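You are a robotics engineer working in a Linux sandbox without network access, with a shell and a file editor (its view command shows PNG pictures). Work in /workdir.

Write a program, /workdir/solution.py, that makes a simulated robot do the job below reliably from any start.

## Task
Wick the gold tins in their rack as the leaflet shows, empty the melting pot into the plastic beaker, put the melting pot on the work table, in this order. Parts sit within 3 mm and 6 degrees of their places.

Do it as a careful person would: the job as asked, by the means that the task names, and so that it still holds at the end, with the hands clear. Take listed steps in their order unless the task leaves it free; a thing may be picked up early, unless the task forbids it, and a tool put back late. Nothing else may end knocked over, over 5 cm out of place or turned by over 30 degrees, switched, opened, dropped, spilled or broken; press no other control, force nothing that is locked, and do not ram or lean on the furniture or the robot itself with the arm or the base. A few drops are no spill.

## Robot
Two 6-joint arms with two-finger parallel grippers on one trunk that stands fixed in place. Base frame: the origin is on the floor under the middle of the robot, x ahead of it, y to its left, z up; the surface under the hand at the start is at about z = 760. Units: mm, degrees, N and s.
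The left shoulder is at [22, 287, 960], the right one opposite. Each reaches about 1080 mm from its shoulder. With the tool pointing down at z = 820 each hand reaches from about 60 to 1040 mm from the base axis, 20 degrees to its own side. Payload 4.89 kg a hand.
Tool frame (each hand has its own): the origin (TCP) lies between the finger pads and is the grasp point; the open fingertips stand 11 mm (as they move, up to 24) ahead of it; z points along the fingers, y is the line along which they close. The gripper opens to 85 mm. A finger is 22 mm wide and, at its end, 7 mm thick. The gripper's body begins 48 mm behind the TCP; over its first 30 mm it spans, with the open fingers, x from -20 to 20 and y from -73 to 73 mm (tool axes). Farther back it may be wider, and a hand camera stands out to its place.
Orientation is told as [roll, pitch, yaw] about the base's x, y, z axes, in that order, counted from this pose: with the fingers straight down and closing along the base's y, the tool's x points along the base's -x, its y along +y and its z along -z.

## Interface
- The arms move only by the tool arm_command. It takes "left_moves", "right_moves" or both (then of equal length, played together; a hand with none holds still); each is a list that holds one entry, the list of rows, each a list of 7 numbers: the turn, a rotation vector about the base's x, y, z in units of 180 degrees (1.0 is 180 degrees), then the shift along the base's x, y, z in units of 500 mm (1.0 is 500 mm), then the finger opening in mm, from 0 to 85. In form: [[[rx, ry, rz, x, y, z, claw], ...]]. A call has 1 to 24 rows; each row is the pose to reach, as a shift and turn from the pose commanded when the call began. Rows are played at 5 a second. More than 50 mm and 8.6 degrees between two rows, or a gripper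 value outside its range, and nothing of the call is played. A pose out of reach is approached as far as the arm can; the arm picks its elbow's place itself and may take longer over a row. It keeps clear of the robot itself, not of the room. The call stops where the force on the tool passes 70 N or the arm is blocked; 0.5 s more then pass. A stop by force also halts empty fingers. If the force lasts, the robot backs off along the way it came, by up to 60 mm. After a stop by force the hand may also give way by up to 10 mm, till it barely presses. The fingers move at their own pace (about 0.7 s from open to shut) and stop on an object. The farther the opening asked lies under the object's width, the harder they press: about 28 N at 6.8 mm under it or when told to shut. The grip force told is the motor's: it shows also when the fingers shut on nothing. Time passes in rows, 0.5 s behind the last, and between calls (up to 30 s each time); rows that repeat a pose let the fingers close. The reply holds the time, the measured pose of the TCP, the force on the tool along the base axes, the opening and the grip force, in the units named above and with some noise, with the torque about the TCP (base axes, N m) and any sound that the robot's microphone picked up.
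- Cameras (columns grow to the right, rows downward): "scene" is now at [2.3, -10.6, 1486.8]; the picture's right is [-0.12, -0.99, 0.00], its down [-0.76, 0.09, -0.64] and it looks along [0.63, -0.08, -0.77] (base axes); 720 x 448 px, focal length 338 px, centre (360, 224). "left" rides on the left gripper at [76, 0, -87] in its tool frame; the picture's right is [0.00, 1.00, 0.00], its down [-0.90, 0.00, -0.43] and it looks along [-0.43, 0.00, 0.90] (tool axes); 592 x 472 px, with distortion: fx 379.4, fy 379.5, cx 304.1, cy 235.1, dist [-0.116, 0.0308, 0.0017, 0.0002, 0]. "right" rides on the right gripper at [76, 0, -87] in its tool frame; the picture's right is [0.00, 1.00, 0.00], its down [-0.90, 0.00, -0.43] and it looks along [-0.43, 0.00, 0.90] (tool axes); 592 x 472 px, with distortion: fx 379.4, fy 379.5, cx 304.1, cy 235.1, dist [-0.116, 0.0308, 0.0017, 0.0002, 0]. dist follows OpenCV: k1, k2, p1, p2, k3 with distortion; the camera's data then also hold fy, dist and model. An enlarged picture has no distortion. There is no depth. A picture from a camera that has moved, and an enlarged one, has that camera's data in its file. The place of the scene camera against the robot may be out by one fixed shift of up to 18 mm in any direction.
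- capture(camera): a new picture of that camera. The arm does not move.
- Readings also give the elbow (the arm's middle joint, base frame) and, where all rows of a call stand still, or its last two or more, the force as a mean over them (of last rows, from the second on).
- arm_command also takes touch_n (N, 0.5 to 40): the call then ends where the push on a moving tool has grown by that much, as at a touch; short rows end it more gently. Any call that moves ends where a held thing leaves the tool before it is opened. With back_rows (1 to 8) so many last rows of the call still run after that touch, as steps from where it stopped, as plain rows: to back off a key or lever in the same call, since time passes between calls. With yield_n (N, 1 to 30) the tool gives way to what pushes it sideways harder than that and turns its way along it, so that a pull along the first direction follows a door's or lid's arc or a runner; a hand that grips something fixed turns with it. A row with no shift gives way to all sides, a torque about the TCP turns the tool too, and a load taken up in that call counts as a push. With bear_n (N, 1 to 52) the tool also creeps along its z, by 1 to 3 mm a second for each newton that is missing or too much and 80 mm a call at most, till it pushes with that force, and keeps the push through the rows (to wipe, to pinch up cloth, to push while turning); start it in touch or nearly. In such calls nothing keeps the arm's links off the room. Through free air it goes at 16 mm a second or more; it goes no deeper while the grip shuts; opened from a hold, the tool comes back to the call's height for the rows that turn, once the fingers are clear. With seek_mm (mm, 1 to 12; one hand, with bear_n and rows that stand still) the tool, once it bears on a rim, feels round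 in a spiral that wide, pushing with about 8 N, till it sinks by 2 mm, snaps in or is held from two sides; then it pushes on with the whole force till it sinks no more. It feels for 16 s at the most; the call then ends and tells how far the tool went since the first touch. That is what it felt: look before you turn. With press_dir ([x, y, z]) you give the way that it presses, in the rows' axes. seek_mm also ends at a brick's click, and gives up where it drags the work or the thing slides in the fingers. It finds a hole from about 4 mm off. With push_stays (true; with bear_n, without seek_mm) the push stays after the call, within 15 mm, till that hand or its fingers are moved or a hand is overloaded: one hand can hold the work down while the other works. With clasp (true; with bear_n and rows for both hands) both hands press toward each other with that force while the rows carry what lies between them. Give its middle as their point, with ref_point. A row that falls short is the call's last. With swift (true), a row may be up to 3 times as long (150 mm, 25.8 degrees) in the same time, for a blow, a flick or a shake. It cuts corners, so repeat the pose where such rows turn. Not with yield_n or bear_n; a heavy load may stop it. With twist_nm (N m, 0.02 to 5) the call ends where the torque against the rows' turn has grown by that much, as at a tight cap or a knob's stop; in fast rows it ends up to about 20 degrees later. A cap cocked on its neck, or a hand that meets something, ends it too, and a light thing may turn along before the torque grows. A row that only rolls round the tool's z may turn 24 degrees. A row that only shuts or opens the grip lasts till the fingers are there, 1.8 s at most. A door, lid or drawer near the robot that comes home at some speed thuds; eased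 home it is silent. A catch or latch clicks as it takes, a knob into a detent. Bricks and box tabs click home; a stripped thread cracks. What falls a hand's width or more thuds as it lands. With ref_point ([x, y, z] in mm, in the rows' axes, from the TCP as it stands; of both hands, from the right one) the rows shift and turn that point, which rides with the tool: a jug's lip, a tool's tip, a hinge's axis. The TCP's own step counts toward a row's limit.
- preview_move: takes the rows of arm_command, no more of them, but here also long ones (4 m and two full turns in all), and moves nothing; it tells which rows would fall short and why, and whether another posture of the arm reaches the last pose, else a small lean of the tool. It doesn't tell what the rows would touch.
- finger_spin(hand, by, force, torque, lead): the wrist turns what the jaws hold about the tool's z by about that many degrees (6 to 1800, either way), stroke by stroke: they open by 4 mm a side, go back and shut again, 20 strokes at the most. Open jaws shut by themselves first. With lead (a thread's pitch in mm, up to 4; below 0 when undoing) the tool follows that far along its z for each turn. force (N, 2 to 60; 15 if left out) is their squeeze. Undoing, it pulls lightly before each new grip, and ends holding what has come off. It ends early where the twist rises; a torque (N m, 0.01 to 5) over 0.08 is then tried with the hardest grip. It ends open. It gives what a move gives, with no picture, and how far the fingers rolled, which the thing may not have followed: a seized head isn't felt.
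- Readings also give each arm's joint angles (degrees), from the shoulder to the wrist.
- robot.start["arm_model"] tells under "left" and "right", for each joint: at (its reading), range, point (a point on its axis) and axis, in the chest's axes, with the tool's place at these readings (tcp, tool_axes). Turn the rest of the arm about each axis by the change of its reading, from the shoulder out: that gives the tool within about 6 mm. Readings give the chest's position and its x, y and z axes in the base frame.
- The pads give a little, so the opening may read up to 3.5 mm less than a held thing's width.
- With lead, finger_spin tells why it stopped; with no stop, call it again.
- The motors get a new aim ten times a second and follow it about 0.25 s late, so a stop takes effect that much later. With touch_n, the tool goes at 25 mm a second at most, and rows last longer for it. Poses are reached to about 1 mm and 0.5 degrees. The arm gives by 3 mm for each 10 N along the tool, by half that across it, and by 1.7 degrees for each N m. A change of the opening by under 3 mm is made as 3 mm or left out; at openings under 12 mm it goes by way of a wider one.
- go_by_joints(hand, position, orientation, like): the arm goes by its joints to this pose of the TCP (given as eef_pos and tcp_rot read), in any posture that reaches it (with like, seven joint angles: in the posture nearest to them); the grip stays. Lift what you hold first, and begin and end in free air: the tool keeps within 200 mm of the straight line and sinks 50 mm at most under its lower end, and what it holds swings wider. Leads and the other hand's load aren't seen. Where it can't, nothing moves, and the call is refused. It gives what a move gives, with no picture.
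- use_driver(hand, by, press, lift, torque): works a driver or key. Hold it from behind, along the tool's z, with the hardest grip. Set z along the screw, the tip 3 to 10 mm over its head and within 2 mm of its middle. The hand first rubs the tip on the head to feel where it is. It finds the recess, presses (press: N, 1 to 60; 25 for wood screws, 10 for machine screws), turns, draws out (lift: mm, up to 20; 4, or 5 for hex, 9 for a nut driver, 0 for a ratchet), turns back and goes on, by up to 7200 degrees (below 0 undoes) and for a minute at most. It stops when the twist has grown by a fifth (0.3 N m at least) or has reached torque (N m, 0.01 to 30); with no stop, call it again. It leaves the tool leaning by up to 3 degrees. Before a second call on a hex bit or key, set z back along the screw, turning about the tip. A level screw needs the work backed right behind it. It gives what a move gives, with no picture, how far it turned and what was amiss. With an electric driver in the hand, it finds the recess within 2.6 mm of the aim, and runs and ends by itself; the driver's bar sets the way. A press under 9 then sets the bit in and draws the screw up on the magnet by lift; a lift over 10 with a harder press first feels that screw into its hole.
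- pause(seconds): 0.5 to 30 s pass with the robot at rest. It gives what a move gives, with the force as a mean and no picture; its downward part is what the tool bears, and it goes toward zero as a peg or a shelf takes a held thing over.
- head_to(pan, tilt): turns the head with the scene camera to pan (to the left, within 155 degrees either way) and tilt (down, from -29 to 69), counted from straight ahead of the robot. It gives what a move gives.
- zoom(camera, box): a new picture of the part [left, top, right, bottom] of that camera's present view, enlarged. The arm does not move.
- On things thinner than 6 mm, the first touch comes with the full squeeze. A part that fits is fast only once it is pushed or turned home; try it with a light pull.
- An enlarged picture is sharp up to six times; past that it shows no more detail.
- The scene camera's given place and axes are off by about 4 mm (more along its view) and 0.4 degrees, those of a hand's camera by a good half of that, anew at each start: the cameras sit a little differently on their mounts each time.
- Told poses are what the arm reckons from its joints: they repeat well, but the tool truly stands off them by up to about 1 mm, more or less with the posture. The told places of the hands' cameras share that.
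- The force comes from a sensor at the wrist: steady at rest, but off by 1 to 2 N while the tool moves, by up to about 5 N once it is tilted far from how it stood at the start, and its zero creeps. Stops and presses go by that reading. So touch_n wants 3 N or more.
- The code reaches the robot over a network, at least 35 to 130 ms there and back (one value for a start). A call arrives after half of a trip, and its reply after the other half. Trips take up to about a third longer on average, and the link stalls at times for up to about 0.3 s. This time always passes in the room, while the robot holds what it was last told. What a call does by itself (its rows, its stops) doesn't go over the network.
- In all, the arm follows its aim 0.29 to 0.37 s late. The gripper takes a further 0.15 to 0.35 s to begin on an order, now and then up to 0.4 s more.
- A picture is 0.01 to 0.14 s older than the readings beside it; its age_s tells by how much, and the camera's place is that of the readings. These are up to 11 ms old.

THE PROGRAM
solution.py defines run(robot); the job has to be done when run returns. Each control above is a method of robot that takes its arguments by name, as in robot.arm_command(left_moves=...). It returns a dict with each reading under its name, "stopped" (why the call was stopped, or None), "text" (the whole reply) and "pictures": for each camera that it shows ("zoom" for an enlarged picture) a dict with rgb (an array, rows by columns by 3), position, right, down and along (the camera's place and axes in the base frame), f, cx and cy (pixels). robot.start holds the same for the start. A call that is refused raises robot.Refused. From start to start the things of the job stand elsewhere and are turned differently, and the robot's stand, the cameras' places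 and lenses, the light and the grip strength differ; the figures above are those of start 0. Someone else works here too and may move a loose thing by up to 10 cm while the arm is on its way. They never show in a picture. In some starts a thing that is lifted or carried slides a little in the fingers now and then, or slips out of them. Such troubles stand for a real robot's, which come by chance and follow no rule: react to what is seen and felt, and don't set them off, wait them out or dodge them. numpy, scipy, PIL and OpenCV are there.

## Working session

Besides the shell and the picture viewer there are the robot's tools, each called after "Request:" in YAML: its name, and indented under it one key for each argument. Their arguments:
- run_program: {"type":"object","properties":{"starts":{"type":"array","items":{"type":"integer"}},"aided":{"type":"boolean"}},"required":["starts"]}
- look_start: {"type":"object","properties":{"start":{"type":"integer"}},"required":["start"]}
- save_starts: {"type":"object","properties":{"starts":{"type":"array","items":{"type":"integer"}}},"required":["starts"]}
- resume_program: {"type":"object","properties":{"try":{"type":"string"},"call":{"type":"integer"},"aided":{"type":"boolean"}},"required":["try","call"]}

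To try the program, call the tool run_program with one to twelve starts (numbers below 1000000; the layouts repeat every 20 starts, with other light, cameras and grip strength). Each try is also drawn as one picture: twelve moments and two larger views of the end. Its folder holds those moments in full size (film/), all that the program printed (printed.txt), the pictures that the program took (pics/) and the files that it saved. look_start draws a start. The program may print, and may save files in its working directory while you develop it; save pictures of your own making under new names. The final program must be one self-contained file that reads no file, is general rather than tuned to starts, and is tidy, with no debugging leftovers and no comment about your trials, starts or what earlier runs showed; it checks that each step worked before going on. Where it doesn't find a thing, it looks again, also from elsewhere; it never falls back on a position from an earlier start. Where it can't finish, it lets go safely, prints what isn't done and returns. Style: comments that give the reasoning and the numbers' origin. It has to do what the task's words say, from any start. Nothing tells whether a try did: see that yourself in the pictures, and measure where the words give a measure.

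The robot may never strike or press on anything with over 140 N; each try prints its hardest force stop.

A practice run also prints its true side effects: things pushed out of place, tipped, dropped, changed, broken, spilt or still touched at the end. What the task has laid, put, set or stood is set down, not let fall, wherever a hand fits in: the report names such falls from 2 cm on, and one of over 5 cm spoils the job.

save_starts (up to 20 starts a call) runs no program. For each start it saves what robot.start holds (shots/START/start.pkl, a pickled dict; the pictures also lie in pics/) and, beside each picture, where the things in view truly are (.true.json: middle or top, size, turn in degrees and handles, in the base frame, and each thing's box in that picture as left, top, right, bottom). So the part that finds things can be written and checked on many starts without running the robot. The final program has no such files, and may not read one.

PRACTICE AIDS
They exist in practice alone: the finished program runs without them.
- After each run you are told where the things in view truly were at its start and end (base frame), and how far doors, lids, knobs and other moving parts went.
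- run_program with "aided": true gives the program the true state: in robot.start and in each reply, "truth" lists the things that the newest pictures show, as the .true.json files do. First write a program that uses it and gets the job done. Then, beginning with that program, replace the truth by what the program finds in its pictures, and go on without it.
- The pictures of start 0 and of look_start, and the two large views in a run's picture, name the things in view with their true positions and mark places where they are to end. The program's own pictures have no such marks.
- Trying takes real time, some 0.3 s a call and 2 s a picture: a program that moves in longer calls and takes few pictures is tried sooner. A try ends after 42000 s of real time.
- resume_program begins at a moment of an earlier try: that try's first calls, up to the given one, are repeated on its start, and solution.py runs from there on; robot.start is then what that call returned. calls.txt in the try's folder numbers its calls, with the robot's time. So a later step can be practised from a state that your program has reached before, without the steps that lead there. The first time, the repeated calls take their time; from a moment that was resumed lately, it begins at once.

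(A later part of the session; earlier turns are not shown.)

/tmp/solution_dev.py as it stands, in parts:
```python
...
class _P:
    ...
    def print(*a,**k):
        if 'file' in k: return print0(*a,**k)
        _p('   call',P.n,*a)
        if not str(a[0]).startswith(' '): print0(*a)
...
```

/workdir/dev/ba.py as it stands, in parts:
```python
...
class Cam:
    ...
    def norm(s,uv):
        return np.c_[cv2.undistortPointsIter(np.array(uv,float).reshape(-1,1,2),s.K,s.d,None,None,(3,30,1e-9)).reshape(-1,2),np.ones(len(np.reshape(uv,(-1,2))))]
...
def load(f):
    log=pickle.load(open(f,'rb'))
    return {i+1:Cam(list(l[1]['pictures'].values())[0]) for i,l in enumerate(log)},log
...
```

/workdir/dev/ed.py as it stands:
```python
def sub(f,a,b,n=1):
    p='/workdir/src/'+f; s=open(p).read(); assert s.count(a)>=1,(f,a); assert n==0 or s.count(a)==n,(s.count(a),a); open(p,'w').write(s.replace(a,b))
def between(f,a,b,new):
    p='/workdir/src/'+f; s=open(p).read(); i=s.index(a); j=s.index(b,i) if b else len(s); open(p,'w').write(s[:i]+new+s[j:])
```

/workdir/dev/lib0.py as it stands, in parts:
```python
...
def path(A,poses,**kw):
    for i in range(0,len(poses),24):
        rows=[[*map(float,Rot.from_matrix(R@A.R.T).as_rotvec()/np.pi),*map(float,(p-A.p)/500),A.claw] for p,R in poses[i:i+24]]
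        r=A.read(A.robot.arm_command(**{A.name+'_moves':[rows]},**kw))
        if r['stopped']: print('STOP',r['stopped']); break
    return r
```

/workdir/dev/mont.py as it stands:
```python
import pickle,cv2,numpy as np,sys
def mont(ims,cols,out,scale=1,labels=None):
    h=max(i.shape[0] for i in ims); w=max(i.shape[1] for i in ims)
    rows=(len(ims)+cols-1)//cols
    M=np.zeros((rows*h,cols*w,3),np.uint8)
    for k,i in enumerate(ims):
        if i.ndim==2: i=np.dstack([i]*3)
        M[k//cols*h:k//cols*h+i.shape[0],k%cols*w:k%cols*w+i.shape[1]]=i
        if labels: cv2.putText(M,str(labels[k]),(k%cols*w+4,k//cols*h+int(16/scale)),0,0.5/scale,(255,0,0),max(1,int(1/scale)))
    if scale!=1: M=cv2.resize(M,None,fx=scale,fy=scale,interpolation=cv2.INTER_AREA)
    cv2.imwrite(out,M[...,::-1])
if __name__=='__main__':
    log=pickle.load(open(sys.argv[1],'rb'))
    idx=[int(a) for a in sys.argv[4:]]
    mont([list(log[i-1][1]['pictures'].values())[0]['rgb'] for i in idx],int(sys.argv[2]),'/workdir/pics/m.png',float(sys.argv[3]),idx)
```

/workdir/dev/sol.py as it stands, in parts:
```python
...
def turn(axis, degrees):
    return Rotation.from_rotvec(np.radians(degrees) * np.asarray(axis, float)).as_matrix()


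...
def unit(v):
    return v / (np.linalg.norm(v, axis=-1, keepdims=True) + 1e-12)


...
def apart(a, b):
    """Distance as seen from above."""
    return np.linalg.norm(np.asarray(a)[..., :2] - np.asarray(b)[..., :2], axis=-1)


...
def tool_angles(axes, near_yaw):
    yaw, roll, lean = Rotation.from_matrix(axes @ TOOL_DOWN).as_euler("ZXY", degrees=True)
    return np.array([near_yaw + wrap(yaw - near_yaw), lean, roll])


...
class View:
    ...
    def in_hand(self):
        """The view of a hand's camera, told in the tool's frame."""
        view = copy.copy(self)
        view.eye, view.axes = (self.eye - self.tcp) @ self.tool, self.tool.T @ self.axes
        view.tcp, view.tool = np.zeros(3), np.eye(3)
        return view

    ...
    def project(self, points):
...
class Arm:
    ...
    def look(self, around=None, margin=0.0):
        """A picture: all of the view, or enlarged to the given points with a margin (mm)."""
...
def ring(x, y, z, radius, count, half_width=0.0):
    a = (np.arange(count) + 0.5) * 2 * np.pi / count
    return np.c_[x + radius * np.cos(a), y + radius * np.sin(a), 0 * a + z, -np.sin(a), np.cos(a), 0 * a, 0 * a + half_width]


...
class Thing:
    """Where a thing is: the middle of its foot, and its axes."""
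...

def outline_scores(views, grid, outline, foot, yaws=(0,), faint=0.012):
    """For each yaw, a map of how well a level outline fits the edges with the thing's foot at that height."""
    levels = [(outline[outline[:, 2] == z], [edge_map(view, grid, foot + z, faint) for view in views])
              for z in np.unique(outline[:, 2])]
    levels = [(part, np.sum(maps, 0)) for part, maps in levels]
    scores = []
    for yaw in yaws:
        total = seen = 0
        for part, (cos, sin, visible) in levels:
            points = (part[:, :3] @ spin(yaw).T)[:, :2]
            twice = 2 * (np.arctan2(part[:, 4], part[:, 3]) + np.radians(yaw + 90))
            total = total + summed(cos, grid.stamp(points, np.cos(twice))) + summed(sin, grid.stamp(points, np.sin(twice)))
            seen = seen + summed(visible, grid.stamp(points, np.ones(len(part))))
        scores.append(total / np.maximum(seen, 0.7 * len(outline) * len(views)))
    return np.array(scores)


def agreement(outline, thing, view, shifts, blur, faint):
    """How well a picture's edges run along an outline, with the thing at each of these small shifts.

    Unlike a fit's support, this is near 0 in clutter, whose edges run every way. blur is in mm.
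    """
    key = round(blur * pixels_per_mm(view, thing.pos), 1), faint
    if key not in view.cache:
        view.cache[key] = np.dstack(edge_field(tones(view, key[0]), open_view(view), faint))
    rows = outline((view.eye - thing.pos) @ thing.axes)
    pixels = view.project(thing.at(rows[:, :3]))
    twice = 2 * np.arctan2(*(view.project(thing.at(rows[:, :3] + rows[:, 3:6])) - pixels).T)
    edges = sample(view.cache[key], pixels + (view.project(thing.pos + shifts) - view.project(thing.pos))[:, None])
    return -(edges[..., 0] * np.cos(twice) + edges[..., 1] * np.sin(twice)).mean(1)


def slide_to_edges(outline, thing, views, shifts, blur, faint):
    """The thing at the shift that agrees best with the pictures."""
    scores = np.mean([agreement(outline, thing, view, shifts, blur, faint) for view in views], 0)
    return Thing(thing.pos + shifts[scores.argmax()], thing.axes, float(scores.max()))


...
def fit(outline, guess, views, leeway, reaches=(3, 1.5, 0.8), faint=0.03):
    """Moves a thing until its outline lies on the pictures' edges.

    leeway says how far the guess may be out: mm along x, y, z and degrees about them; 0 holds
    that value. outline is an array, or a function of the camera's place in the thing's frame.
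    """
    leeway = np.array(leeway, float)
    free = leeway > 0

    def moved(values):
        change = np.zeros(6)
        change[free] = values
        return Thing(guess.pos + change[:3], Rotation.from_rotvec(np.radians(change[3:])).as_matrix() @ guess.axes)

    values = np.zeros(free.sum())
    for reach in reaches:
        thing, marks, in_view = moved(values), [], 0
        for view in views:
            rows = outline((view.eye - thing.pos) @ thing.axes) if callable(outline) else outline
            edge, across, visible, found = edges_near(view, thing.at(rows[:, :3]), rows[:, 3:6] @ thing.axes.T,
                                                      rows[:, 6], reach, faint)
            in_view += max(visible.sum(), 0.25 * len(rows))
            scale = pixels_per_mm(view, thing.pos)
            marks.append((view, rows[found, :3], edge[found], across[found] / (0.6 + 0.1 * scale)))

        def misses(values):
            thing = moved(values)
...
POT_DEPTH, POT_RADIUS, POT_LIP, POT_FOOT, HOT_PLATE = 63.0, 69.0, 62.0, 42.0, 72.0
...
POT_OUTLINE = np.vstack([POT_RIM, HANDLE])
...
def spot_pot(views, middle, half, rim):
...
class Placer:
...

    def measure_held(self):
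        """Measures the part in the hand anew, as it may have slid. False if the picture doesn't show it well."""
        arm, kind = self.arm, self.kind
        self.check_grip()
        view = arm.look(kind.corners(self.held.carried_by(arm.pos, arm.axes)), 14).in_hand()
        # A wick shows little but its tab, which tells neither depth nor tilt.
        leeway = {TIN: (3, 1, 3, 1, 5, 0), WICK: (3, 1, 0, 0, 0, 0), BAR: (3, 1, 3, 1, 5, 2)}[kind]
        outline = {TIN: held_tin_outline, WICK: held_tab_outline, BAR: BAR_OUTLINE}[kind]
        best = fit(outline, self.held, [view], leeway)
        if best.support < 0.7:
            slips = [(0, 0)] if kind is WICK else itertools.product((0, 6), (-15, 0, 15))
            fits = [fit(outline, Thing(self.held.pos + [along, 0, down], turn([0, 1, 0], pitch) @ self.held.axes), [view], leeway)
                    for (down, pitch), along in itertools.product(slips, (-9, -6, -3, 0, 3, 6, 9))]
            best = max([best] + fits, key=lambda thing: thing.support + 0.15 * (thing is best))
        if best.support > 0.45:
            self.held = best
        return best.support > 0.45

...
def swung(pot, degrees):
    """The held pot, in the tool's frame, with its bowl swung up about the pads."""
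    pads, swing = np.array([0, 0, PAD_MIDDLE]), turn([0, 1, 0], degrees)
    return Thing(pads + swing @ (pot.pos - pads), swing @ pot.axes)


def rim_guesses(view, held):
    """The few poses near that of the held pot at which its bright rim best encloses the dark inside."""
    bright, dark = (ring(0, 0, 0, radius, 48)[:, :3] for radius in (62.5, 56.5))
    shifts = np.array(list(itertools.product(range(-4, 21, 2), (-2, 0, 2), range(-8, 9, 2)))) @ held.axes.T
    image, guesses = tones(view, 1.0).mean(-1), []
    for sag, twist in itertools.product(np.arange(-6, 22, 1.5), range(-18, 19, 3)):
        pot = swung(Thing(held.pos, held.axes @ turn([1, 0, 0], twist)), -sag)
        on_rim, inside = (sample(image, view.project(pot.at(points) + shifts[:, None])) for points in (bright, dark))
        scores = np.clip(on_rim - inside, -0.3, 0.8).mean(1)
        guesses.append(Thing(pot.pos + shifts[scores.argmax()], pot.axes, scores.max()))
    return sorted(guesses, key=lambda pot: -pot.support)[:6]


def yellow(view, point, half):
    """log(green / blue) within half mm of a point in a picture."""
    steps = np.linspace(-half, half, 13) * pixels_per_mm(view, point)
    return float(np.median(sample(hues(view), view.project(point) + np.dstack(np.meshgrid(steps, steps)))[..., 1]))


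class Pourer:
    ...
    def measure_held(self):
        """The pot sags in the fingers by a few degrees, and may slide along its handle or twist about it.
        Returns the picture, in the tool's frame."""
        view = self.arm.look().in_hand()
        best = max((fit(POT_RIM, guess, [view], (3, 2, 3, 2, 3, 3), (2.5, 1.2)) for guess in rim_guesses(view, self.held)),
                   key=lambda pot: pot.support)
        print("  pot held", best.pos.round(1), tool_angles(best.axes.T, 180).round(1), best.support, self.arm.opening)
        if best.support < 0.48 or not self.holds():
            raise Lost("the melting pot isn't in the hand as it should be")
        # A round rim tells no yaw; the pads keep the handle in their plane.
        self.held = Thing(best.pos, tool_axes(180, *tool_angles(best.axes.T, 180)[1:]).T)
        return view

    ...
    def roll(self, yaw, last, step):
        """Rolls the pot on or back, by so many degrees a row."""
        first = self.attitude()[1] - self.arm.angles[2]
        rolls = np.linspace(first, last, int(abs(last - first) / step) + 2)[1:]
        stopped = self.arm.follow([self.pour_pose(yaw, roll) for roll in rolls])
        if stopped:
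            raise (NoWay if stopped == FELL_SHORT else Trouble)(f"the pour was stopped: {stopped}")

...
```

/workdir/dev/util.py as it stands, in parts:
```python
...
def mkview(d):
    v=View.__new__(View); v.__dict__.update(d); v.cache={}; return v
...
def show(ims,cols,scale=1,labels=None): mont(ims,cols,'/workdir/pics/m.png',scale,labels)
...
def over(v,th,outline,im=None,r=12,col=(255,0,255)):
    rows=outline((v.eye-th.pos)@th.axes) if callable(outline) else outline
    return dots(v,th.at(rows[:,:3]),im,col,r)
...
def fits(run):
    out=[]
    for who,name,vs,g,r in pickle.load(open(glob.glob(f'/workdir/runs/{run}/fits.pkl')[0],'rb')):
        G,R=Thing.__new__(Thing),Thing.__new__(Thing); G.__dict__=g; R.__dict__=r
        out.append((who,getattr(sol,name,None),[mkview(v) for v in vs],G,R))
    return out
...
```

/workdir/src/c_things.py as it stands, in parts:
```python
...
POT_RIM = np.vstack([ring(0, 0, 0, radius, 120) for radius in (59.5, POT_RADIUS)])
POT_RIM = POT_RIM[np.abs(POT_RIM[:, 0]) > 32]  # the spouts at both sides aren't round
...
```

View /workdir/pics/m.png

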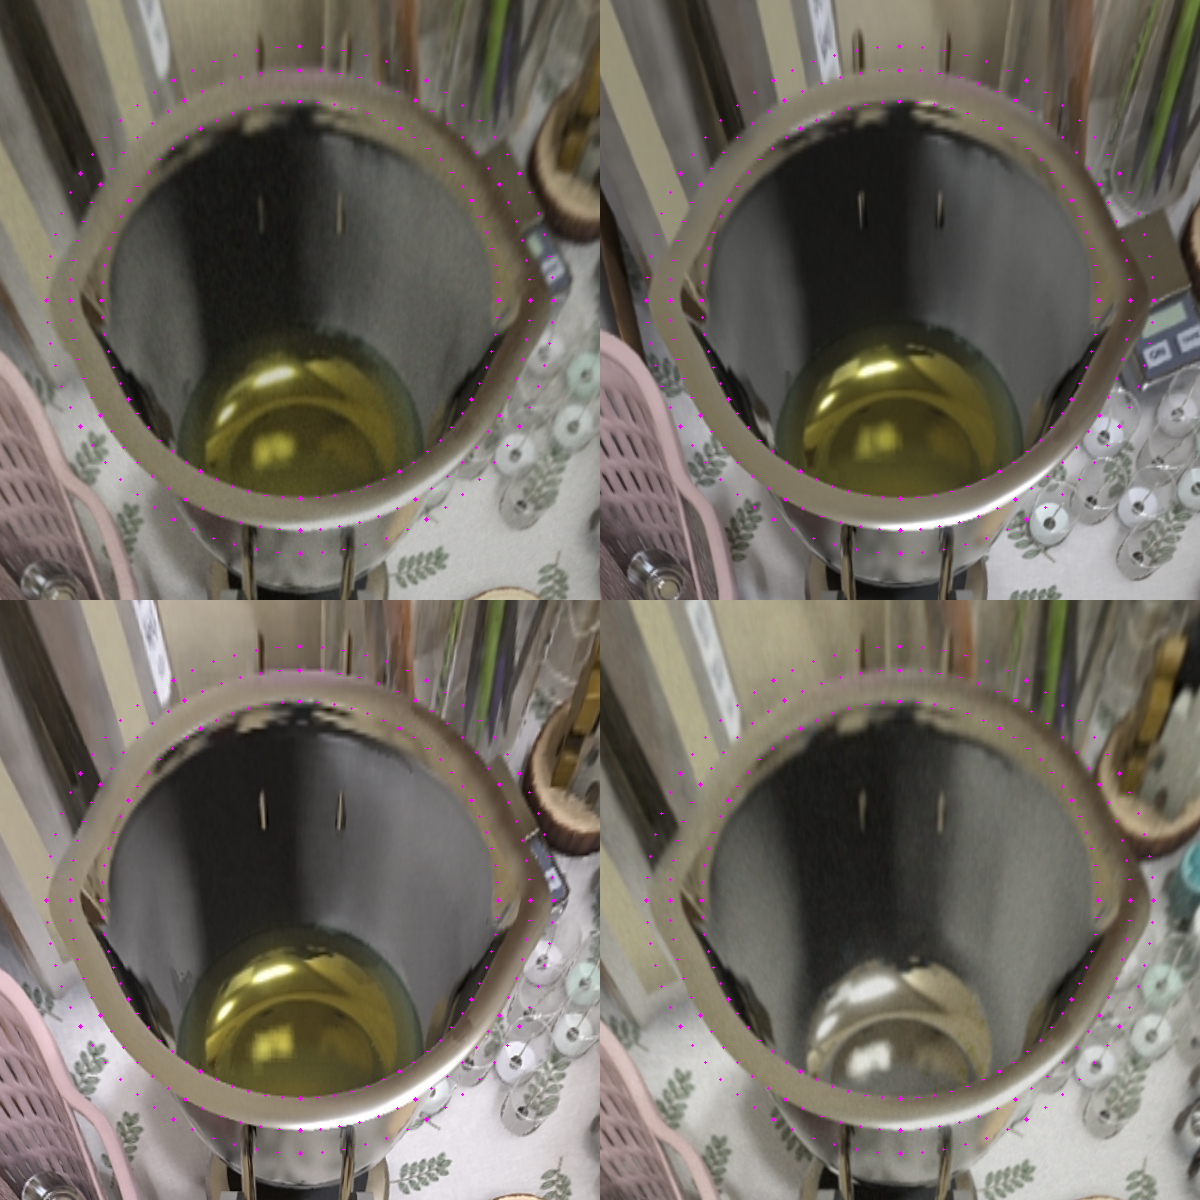

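```bash
cd /workdir/dev; sed -n 260,290p ../src/c_things.py; cat > t53.py <<'E'
from util import *
import time,sys
def rim(radius,count=120):
    a=(np.arange(count)+.5)*2*np.pi/count
    def at(a): 
        r=radius+6*np.exp(-(np.cos(a)/0.2)**2); return np.c_[r*np.cos(a),r*np.sin(a),0*a]
    return np.c_[at(a),unit(at(a+1e-3)-at(a)),0*a]
inner=rim(59.5); NEW=np.vstack([rim(69),inner[inner[:,0]<-6]]); FULL=np.vstack([rim(69),inner[(inner[:,0]<-6)|(inner[:,0]>32)]])
def collect():
    D=[]
    for d in sorted(glob.glob('/workdir/runs/0[23][0-9]_start*')):
        run=d.split('/')[-1]
        if int(run[:3])<26: continue
        try: F=fits(run); raw=pickle.load(open(d+'/fits.pkl','rb'))
        except Exception: continue
        seen=[]; first=None
        for i,(f,r) in enumerate(zip(F,raw)):
            if f[0]=='take': first=None
            if r[1]=='POT_RIM' and np.linalg.norm(f[3].pos)<300:
                key=f[2][0].rgb[::20,::20].sum()
                if key in seen: continue
                seen.append(key); D.append((run,i,r[2][0],f[3].pos,f[3].axes))
    pickle.dump(D,open('heldpots.pkl','wb')); print(len(D))
if __name__=='__main__':
    collect()
    D=pickle.load(open('heldpots.pkl','rb'))
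    for run,i,vd,pos,axes in D:
        v=mkview(vd); g=Thing(pos,axes)
        r=[fit(o,g,[v],(3,2,3,2,3,3),(4,2,1.2)) for o in (POT_RIM,NEW,FULL)]
        if min(t.support for t in r)<.7 : print(run,i,[round(t.support,2) for t in r])
E
python3 t53.py | paste - - - | cut -c1-200
```

```text
# The beaker and the pot are told by the middle of their rims; the pot's x points away from its handle.
BEAKER_HEIGHT, BEAKER_RADIUS = 90.0, 35.0
POT_DEPTH, POT_RADIUS, POT_LIP, POT_FOOT, HOT_PLATE = 63.0, 69.0, 62.0, 42.0, 72.0
HANDLE_END, HANDLE_LEVEL = 192.0, -3.5
BEAKER_SHOWS = 0.42  # in an enlarged picture the true one agrees by about 0.7, other things by under 0.3
BEAKER_LEANS = [np.eye(3)] + [turn(spin(way)[:, 0], 12) for way in range(0, 360, 45)]  # on a coaster's edge
POT_RIM = np.vstack([ring(0, 0, 0, radius, 120) for radius in (59.5, POT_RADIUS)])
POT_RIM = POT_RIM[np.abs(POT_RIM[:, 0]) > 32]  # the spouts at both sides aren't round
HANDLE = np.vstack([stroke((-a, side * wide, HANDLE_LEVEL), (-b, side * narrow, HANDLE_LEVEL), 16, 1.5)
                    for side in (-1, 1) for a, b, wide, narrow in ((77, 145, 15.4, 11), (145, 178, 11, 11))])
POT_OUTLINE = np.vstack([POT_RIM, HANDLE])


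def beaker_outline(eye):
    foot = ring(0, 0, 2 - BEAKER_HEIGHT, 33.3, 60)
    return np.vstack([ring(0, 0, 0, BEAKER_RADIUS, 90, 0.8), foot[facing(foot, eye)],
                      flanks(eye, (32.8, 6 - BEAKER_HEIGHT), (33.6, -12), 24)])


def spot_beaker(views, middle, half, table):
    """It may stand on the table, on a coaster 11 mm thick, or aslant on both. Its rim is faint, so many
    likely rims are tried with the whole outline."""
    grid, rims = Grid(middle, np.add(half, 40), 1.2), []
    for rim in table + BEAKER_HEIGHT + np.array([0, 5, 11]):
        scores = outline_scores(views, grid, ring(0, 0, 0, BEAKER_RADIUS, 180), rim, faint=0.006)
        rims += best_places(grid, scores, [0], rim, 12, 25)
    shifts = np.array(list(itertools.product((-3, -1.5, 0, 1.5, 3), repeat=3)))
    return distinct([slide_to_edges(beaker_outline, Thing(rim.pos, axes), views, shifts, 0.3, 0.004)
                     for rim in rims for axes in BEAKER_LEANS], 30)

158	026_start0 312 [0.55, 0.64, 0.57]	026_start0 340 [0.58, 0.8, 0.65]
026_start0 364 [0.68, 0.76, 0.65]	026_start13 303 [0.69, 0.74, 0.71]	026_start13 331 [0.68, 0.78, 0.7]
026_start13 355 [0.65, 0.64, 0.65]	026_start15 339 [0.54, 0.66, 0.55]	026_start15 341 [0.67, 0.77, 0.76]
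026_start15 367 [0.65, 0.68, 0.64]	026_start16 330 [0.56, 0.6, 0.52]	026_start16 359 [0.61, 0.63, 0.63]
026_start19 398 [0.66, 0.64, 0.64]	026_start4 307 [0.65, 0.67, 0.62]	026_start4 313 [0.61, 0.81, 0.74]
026_start7 332 [0.48, 0.58, 0.56]	026_start7 382 [0.64, 0.59, 0.69]	026_start7 406 [0.63, 0.78, 0.61]
026_start9 310 [0.6, 0.66, 0.64]	027_start101 295 [0.59, 0.67, 0.6]	027_start101 324 [0.74, 0.69, 0.74]
027_start102 387 [0.68, 0.64, 0.62]	027_start103 314 [0.57, 0.59, 0.51]	027_start103 338 [0.69, 0.88, 0.74]
027_start103 364 [0.65, 0.63, 0.67]	027_start105 280 [0.45, 0.64, 0.57]	027_start106 346 [0.7, 0.69, 0.71]
027_start108 327 [0.62, 0.63, 0.54]	027_start110 331 [0.61, 0.65, 0.58]	027_start110 345 [0.75, 0.72, 0.66]
027_start111 376 [0.66, 0.84, 0.86]	027_start112 502 [0.67, 0.67, 0.7]	027_start114 320 [0.59, 0.63, 0.53]
027_start115 341 [0.63, 0.65, 0.64]	027_start115 347 [0.66, 0.72, 0.73]	027_start115 350 [0.62, 0.77, 0.8]
027_start117 302 [0.62, 0.64, 0.55]	027_start117 376 [0.69, 0.78, 0.68]	030_start101 297 [0.62, 0.65, 0.54]
030_start103 302 [0.64, 0.62, 0.59]	030_start105 303 [0.61, 0.62, 0.57]	030_start106 383 [0.6, 0.66, 0.63]
030_start108 363 [0.62, 0.65, 0.57]	030_start108 392 [0.66, 0.64, 0.66]	030_start112 376 [0.56, 0.6, 0.56]
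030_start114 312 [0.41, 0.59, 0.57]	030_start114 340 [0.71, 0.66, 0.71]	030_start117 289 [0.67, 0.63, 0.67]
030_start117 363 [0.68, 0.73, 0.64]	031_start106 61 [0.69, 0.69, 0.68]	031_start106 68 [0.71, 0.66, 0.71]
031_start106 70 [0.61, 0.61, 0.58]	031_start12 60 [0.61, 0.71, 0.6]	031_start14 74 [0.57, 0.62, 0.55]
031_start3 68 [0.69, 0.66, 0.64]	031_start3 73 [0.65, 0.65, 0.61]	031_start3 98 [0.46, 0.49, 0.45]
031_start9 86 [0.62, 0.66, 0.64]	031_start9 91 [0.75, 0.68, 0.68]	032_start204 568 [0.7, 0.69, 0.65]
032_start207 436 [0.51, 0.56, 0.45]	032_start207 507 [0.62, 0.68, 0.66]	032_start207 531 [0.59, 0.73, 0.69]
032_start210 423 [0.72, 0.7, 0.71]	032_start210 480 [0.68, 0.69, 0.66]	032_start213 463 [0.66, 0.68, 0.63]
032_start213 465 [0.68, 0.89, 0.81]	032_start213 508 [0.68, 0.84, 0.74]	032_start213 534 [0.49, 0.47, 0.44]
032_start213 558 [0.52, 0.56, 0.47]	032_start213 582 [0.41, 0.36, 0.41]	032_start213 608 [0.7, 0.68, 0.67]
032_start218 482 [0.64, 0.68, 0.63]		
```

```bash
cd /workdir/dev; cat > t54.py <<'E'
from t53 import *
from multiprocessing import Pool
D=pickle.load(open('heldpots.pkl','rb'))
O=NEW[::2]
def search(view,held,blur=.8,faint=.03):
    shifts=np.array(list(itertools.product([0],(-1.5,0,1.5),np.arange(-6,7,1.5))))@held.axes.T
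    G=[]
    for sag,slide,twist in itertools.product(np.arange(-4.5,16,1.5),range(-4,17,4),range(-15,16,3)):
        pot=swung(Thing(held.at([slide,0,0]),held.axes@turn([1,0,0],twist)),-sag)
        G.append(slide_to_edges(lambda e:O,pot,[view],shifts,blur,faint))
    G.sort(key=lambda t:-t.support)
    R=[fit(NEW,g,[view],(2,2,2,2,2,2),(2.5,1.2)) for g in G[:8]]
    return max(R,key=lambda t:t.support),G[0].support
def one(k):
    run,i,vd,pos,axes=D[k]; v=mkview(vd); t0=time.time(); t,a=search(v,Thing(pos,axes)); return t,a,time.time()-t0
if __name__=='__main__':
    cv2.setNumThreads(1)
    with Pool(2) as p: R=p.map(one,range(len(D)))
    s=np.array([r[0].support for r in R]); print(np.percentile(s,[0,2,5,10,25,50,75]),np.percentile([r[1] for r in R],[0,5,50]),np.mean([r[2] for r in R]))
    ims=[]
    for k in list(np.argsort(s)[:9])+[k for k in range(len(D)) if D[k][:2] in(('032_start213',534),('032_start213',558),('032_start213',582))]:
        t=R[k][0]; print(D[k][:2],t.pos.round(1),tool_angles(t.axes.T,180).round(1),round(t.support,2),round(R[k][1],2)); ims.append(over(mkview(D[k][2]),t,NEW,r=10)[30:330,120:480])
    show(ims,4,.9); pickle.dump([(r[0].pos,r[0].axes,r[0].support) for r in R],open('heldfits.pkl','wb'))
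E
time python3 t54.py
```

```text
[0.61 0.63 0.65 0.69 0.76 0.84 0.89] [0.54 0.58 0.64] 0.48195039169697823
('030_start117', 289) [ 43.8  -1.2 104.8] [179.6  67.4   3.4] 0.61 0.6
('031_start12', 60) [ 42.2   0.4 101.9] [179.1  70.8  -0.7] 0.62 0.62
('027_start114', 320) [ 41.    1.  102.8] [180.1  71.2  -0.1] 0.63 0.6
('032_start213', 582) [ 36.3   2.2 101.3] [181.1  75.2  -9.6] 0.63 0.56
('027_start105', 280) [ 42.7   1.2 102.6] [179.4  70.8  -1.3] 0.64 0.62
('026_start0', 312) [ 43.1   0.9 101.3] [180.1  69.8  -0.2] 0.64 0.63
('032_start207', 436) [ 43.7   0.8 100.9] [179.7  69.1  -0.9] 0.65 0.63
('030_start105', 303) [ 43.1   1.1 101.8] [179.2  70.7  -1.1] 0.65 0.61
('027_start110', 331) [ 41.3   1.3 101.9] [179.6  71.   -0.9] 0.65 0.63
('032_start213', 534) [ 39.9  -0.8 106.2] [179.4  69.5  -4.3] 0.78 0.58
('032_start213', 558) [ 38.8  -0.3 106.4] [181.5  70.2  -7. ] 0.72 0.57
('032_start213', 582) [ 36.3   2.2 101.3] [181.1  75.2  -9.6] 0.63 0.56
real	0m39.286s
user	1m13.787s
sys	0m2.771s
```

View /workdir/pics/m.png

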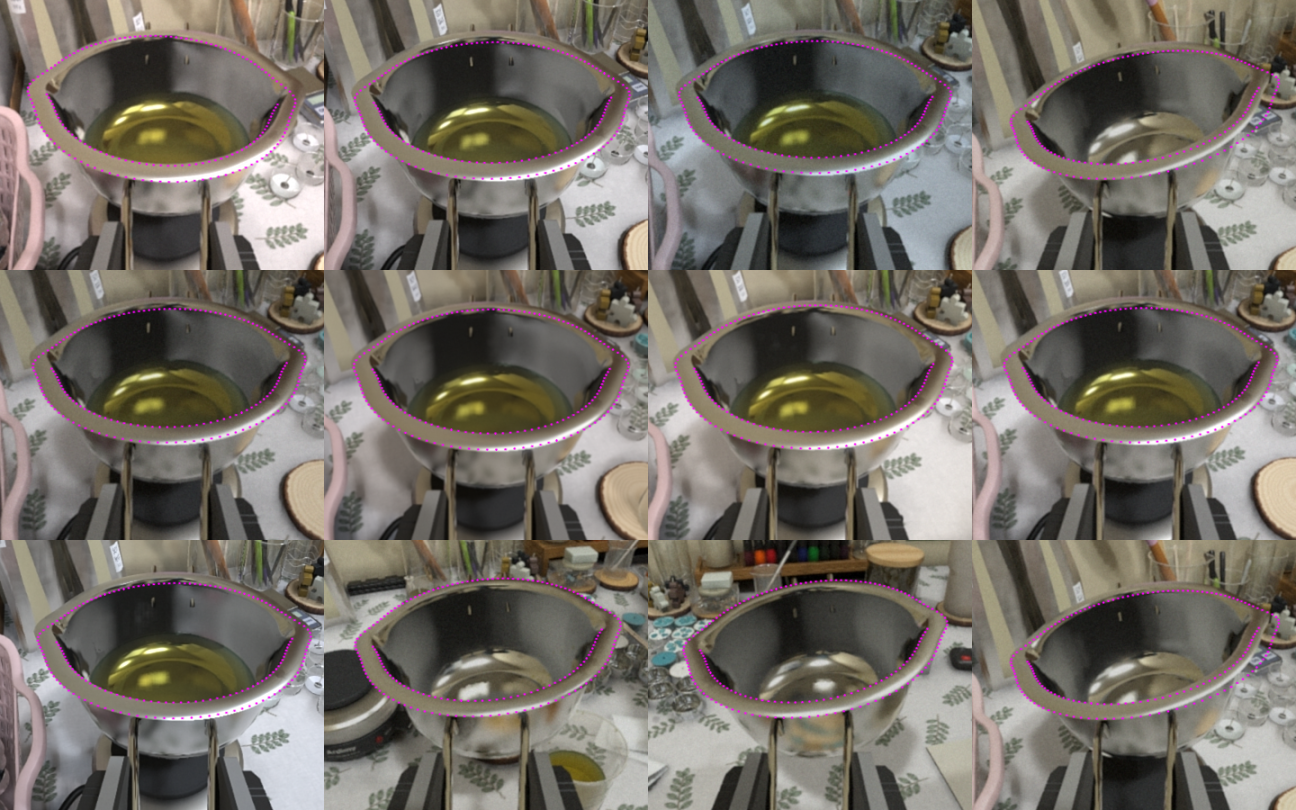

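```bash
cd /workdir/dev; sed -i 's/^O=NEW\[::2\]/NEW=FULL; O=NEW[::2]/; s/G\[:8\]/G[:16]/' t54.py; time python3 t54.py
```

```text
[0.64 0.68 0.69 0.72 0.8  0.85 0.87] [0.51 0.59 0.65] 0.6978976032401942
('032_start213', 582) [ 36.2  -0.1 107.5] [179.6  72.9 -11.6] 0.64 0.51
('026_start0', 340) [ 44.5   0.6 100.4] [179.9  67.8   1.3] 0.67 0.56
('032_start213', 558) [ 37.2  -0.2 107.4] [179.9  71.6  -7. ] 0.67 0.62
('032_start213', 608) [45.3  1.5 99.6] [181.2  67.6   0.8] 0.68 0.6
('032_start207', 507) [ 43.9   0.  101. ] [179.9  68.    0.9] 0.68 0.59
('030_start105', 303) [ 45.5   0.4 100.3] [180.7  68.    1. ] 0.68 0.6
('031_start12', 60) [ 44.3   0.2 100.5] [179.9  68.9  -0.1] 0.69 0.58
('026_start0', 364) [ 42.8   0.6 101.9] [181.2  69.5  -0.4] 0.69 0.76
('032_start207', 531) [ 42.9   0.3 101.3] [179.6  69.1  -0.1] 0.69 0.64
('032_start213', 534) [ 40.    0.3 104. ] [178.3  70.   -3.5] 0.72 0.59
('032_start213', 558) [ 37.2  -0.2 107.4] [179.9  71.6  -7. ] 0.67 0.62
('032_start213', 582) [ 36.2  -0.1 107.5] [179.6  72.9 -11.6] 0.64 0.51
real	0m56.438s
user	1m47.219s
sys	0m2.947s
```

View /workdir/pics/m.png

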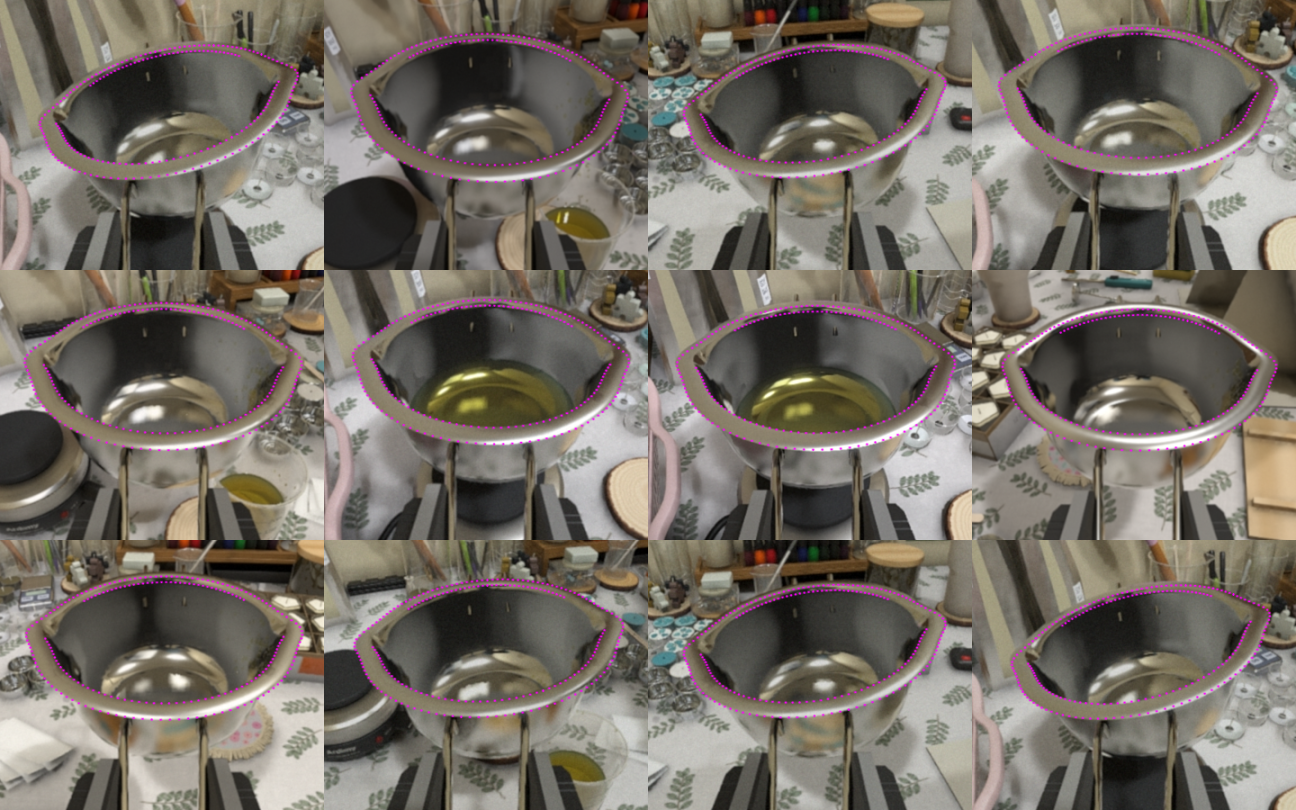

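```bash
cd /workdir/dev; cat > /tmp/e5.py <<'E'
import sys; sys.path.insert(0,'/workdir/dev')
from ed import *
f='g_pouring.py'
between(f,"def rim_guesses(","def yellow(",'''def fit_held_pot(view, held):
    """The pot sags in the fingers by a few degrees, and may slide along its handle or twist about it. Its rim
    has edges close beside each other, so all such poses are tried before the best are fitted."""
    shifts = np.array(list(itertools.product([0], (-1.5, 0, 1.5), np.arange(-6, 7, 1.5)))) @ held.axes.T
    guesses = []
    for sag, slide, twist in itertools.product(np.arange(-4.5, 22, 1.5), range(-4, 17, 4), range(-15, 16, 3)):
        pot = swung(Thing(held.at([slide, 0, 0]), held.axes @ turn([1, 0, 0], twist)), -sag)
        guesses.append(slide_to_edges(POT_RIM[::2], pot, [view], shifts, 0.8, 0.03))
    guesses.sort(key=lambda pot: -pot.support)
    return max((fit(POT_RIM, guess, [view], [2] * 6, (2.5, 1.2)) for guess in guesses[:16]), key=lambda pot: pot.support)


''')
between(f,"    def measure_held(self):","        print(\"  pot held\"",'''    def measure_held(self):
        """Measures the pot in the hand anew. Returns the picture, in the tool's frame."""
        view = self.arm.look().in_hand()
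        best = fit_held_pot(view, self.held)
''')
sub(f,"best.support < 0.48 or","best.support < 0.5 or")
sub(f,"# A round rim tells no yaw; the pads keep the handle in their plane.","# The rim tells its yaw poorly, but the pads keep the handle in their plane.")
f='c_things.py'
between(f,"POT_RIM = np.vstack([ring","HANDLE = ",'''POT_RIM = np.vstack([rim_edge(POT_RADIUS), [row for row in rim_edge(59.5) if not -6 < row[0] < 32]])  # glare hides the rest
''')
sub(f,"# The beaker and the pot are told by",'''def rim_edge(radius):
    """An edge of the pot's rim, which swells by 6 mm at the spouts on both sides."""
    circle = ring(0, 0, 0, 1, 120)[:, :3]
    points = circle * (radius + 6 * np.exp(-(circle[:, :1] / 0.2) ** 2))
    return np.c_[points, unit(np.roll(points, -1, 0) - np.roll(points, 1, 0)), np.zeros(len(points))]


# The beaker and the pot are told by''')
f='b_vision.py'
sub(f,"    rows = outline((view.eye - thing.pos) @ thing.axes)\n    pixels = view.project(thing.at(rows[:, :3]))\n    twice","    rows = outline_in(view, outline, thing)\n    pixels = view.project(thing.at(rows[:, :3]))\n    twice")
sub(f,"rows = outline((view.eye - thing.pos) @ thing.axes) if callable(outline) else outline","rows = outline_in(view, outline, thing)")
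sub(f,'''def outline_scores(''','''def outline_in(view, outline, thing):
    """An outline is given as it is, or as a function of the camera's place in the thing's frame."""
    return outline((view.eye - thing.pos) @ thing.axes) if callable(outline) else outline


def outline_scores(''')
sub(f,'''mm along x, y, z and degrees about them; 0 holds
    that value. outline is an array, or a function of the camera's place in the thing's frame.''','''mm along x, y, z and degrees about them; 0 holds that value.''')
E
python3 /tmp/e5.py; cp sol.py /tmp/sol_old.py; cd ..; ./build.sh dev/log.py; cd dev; grep -n "def spot_pot" -A22 ../src/c_things.py; cat > t55.py <<'E'
from util import *
import sys; sys.path.insert(0,'/tmp'); import sol_old
for d in sorted(glob.glob('/workdir/runs/02[67]_start*'))+sorted(glob.glob('/workdir/runs/03[12]_start*')):
    run=d.split('/')[-1]; F=fits(run); o=[]
    for who,ol,vs,g,t in F:
        if who in('find_pot','take','set_down'):
            lw={'find_pot':(4,4,0,0,0,3),'take':(3,3,0,0,0,2),'set_down':(5,5,1,3,3,3)}[who]; re=(3,1.5,.8) if who=='find_pot' else (5,2.5,1.2)
            s=''
            if who=='find_pot':
                g2=spot_pot(vs,g.pos,200,g.pos[2])[:2]; g1=sol_old.spot_pot(vs,g.pos,200,g.pos[2])[:2]; s='spot %.2f/%.2f>%.2f/%.2f'%(g1[0].support,g1[-1].support,g2[0].support,g2[-1].support); g=g2[0]
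            r=fit(POT_OUTLINE,g,vs,lw,re); o.append('%s %s %.2f>%.2f d%.1f'%(who[:4],s,t.support,r.support,apart(r.pos,t.pos)))
    print(run,*o[:3],sep=' | ')
E
python3 t55.py
```

```text
311:def spot_pot(views, middle, half, rim):
312-    grid, yaws = Grid(middle, np.add(half, 70), 2.0), np.arange(-90, 91, 1.5)
313-    bowls = best_places(grid, outline_scores(views, grid, POT_RIM, rim, (0, 90)), (0, 0), rim, 50, 3)
314-    found = []
315-    for bowl in bowls:
316-        near = Grid(bowl.pos, HANDLE_END + 10, 1.5)
317-        scores = outline_scores(views, near, POT_OUTLINE, rim, yaws)
318-        found += best_places(near, np.where(apart(near.xy, bowl.pos) < 8, scores, -1), yaws, rim, 50, 1)
319-    return distinct(found, 50)
320-
321-
322-def find_leaflet(views, table):
323-    """The leaflet's easel, from the points of its print, which lie on a plane that leans back by 30 degrees.
324-
325-    It is told by the left end of its front foot, with x to its back.
326-    """
327-    points = crossings(views) - table * UP
328-    points = points[(points[:, 2] > 30) & (points[:, 2] < 275)]
329-    best = np.zeros((0, 3)), 0
330-    for yaw in np.arange(-45, 45, 0.5):
331-        feet = points @ spin(yaw) - np.outer(points[:, 2], [np.tan(np.radians(30)), 0, 0])
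332-        alike = np.abs(feet[:, :1] - feet[:, 0]) < 2.5
333-        if len(feet) and alike.sum(1).max() > len(best[0]):
Still running in the background as job /tmp/bash_jobs.1000/434e21a6ff79 (pid 9430).
```

```bash
cd /workdir; cat /tmp/bash_jobs.1000/434e21a6ff79/stdout | tail -n +24 | cut -c1-170; cat /tmp/bash_jobs.1000/434e21a6ff79/rc; ps aux | grep t55 | head -3
```

```text
026_start0 | find spot 0.82/0.31>0.81/0.29 0.62>0.60 d2.3 | take  0.68>0.69 d0.1 | set_  0.64>0.62 d1.0
026_start13 | find spot 0.81/0.29>0.81/0.26 0.66>0.63 d2.0 | take  0.65>0.67 d0.1 | set_  0.77>0.84 d3.4
026_start15 | find spot 0.83/0.32>0.82/0.30 0.63>0.60 d1.4 | take  0.72>0.72 d0.0
026_start16 | find spot 0.81/0.34>0.81/0.32 0.62>0.62 d0.7 | take  0.66>0.67 d0.0 | set_  0.90>0.91 d1.1
026_start19 | find spot 0.80/0.36>0.79/0.32 0.63>0.60 d0.7 | take  0.69>0.64 d0.1 | set_  0.87>0.91 d0.9
026_start4 | find spot 0.81/0.31>0.81/0.27 0.65>0.62 d0.3 | take  0.69>0.73 d0.0 | set_  0.92>0.83 d1.3
026_start7 | find spot 0.80/0.27>0.80/0.28 0.66>0.63 d1.9 | take  0.67>0.67 d0.0 | set_  0.88>0.87 d1.2
026_start9 | find spot 0.81/0.34>0.81/0.31 0.60>0.59 d0.4 | take  0.66>0.66 d0.0 | set_  0.82>0.91 d1.0
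027_start101 | find spot 0.82/0.32>0.82/0.30 0.62>0.60 d0.8 | take  0.67>0.69 d0.0 | set_  0.83>0.85 d1.4
027_start102 | find spot 0.79/0.34>0.80/0.32 0.64>0.58 d0.6 | take  0.78>0.74 d0.1 | set_  0.83>0.88 d1.0
027_start103 | find spot 0.81/0.36>0.82/0.35 0.60>0.62 d0.4 | take  0.63>0.63 d0.1 | set_  0.68>0.76 d0.3
027_start105 | find spot 0.81/0.34>0.80/0.31 0.63>0.60 d0.7 | take  0.71>0.72 d0.0
027_start106 | find spot 0.80/0.27>0.81/0.26 0.68>0.64 d0.7 | take  0.57>0.64 d0.1 | set_  0.80>0.82 d1.9
027_start108 | find spot 0.82/0.35>0.81/0.32 0.68>0.67 d0.3 | take  0.85>0.80 d0.1 | set_  0.82>0.86 d2.0
027_start110 | find spot 0.83/0.31>0.82/0.30 0.67>0.62 d0.5 | take  0.73>0.72 d0.1 | set_  0.89>0.88 d0.9
027_start111 | find spot 0.78/0.29>0.78/0.26 0.64>0.65 d0.8 | take  0.66>0.70 d0.1 | set_  0.84>0.88 d1.6
027_start112 | find spot 0.83/0.34>0.82/0.32 0.63>0.61 d1.3 | take  0.73>0.71 d0.0 | set_  0.92>0.90 d1.3
027_start114 | find spot 0.79/0.29>0.79/0.28 0.55>0.59 d2.0 | take  0.61>0.61 d0.2 | set_  0.71>0.73 d0.7
027_start115 | find spot 0.82/0.32>0.81/0.31 0.68>0.61 d1.0 | take  0.68>0.74 d0.0 | set_  0.84>0.91 d2.7
027_start117 | find spot 0.79/0.35>0.80/0.31 0.57>0.57 d2.4 | take  0.65>0.62 d0.1 | set_  0.90>0.85 d1.4
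031_start106 | find spot 0.81/0.27>0.81/0.26 0.66>0.61 d0.8 | take  0.57>0.62 d0.0 | take  0.51>0.53 d0.1
031_start12 | find spot 0.84/0.33>0.83/0.31 0.60>0.55 d1.7 | take  0.62>0.63 d0.1 | set_  0.81>0.81 d1.3
031_start14 | find spot 0.81/0.31>0.81/0.28 0.60>0.63 d2.2 | take  0.66>0.67 d0.0 | set_  0.73>0.79 d1.7
031_start3 | find spot 0.80/0.32>0.80/0.30 0.54>0.63 d1.3 | take  0.63>0.63 d0.1 | take  0.47>0.47 d1.0
031_start9 | find spot 0.80/0.34>0.80/0.31 0.62>0.61 d0.4 | take  0.68>0.67 d0.0 | set_  0.59>0.53 d0.1
032_start201 | find spot 0.82/0.33>0.80/0.31 0.59>0.61 d1.4
032_start204 | find spot 0.82/0.30>0.81/0.26 0.63>0.60 d0.7 | take  0.25>0.27 d2.8 | find spot 0.85/0.42>0.85/0.37 0.71>0.61 d2.8
032_start207 | find spot 0.81/0.30>0.80/0.30 0.58>0.61 d1.6 | take  0.32>0.31 d1.9 | find spot 0.86/0.33>0.85/0.38 0.55>0.59 d0.9
032_start210 | find spot 0.81/0.35>0.81/0.32 0.67>0.58 d0.7 | take  0.34>0.29 d0.7 | find spot 0.85/0.32>0.84/0.32 0.67>0.53 d2.5
032_start213 | find spot 0.79/0.30>0.78/0.28 0.60>0.61 d0.7 | take  0.29>0.34 d0.7 | find spot 0.86/0.29>0.86/0.42 0.62>0.62 d0.1
032_start218 | find spot 0.82/0.28>0.82/0.27 0.59>0.62 d2.8 | take  0.37>0.32 d0.8 | find spot 0.89/0.32>0.87/0.33 0.60>0.60 d0.2
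0
agent     9578  0.0  0.0   4320  2656 ?        S    04:53   0:00 grep t55
```

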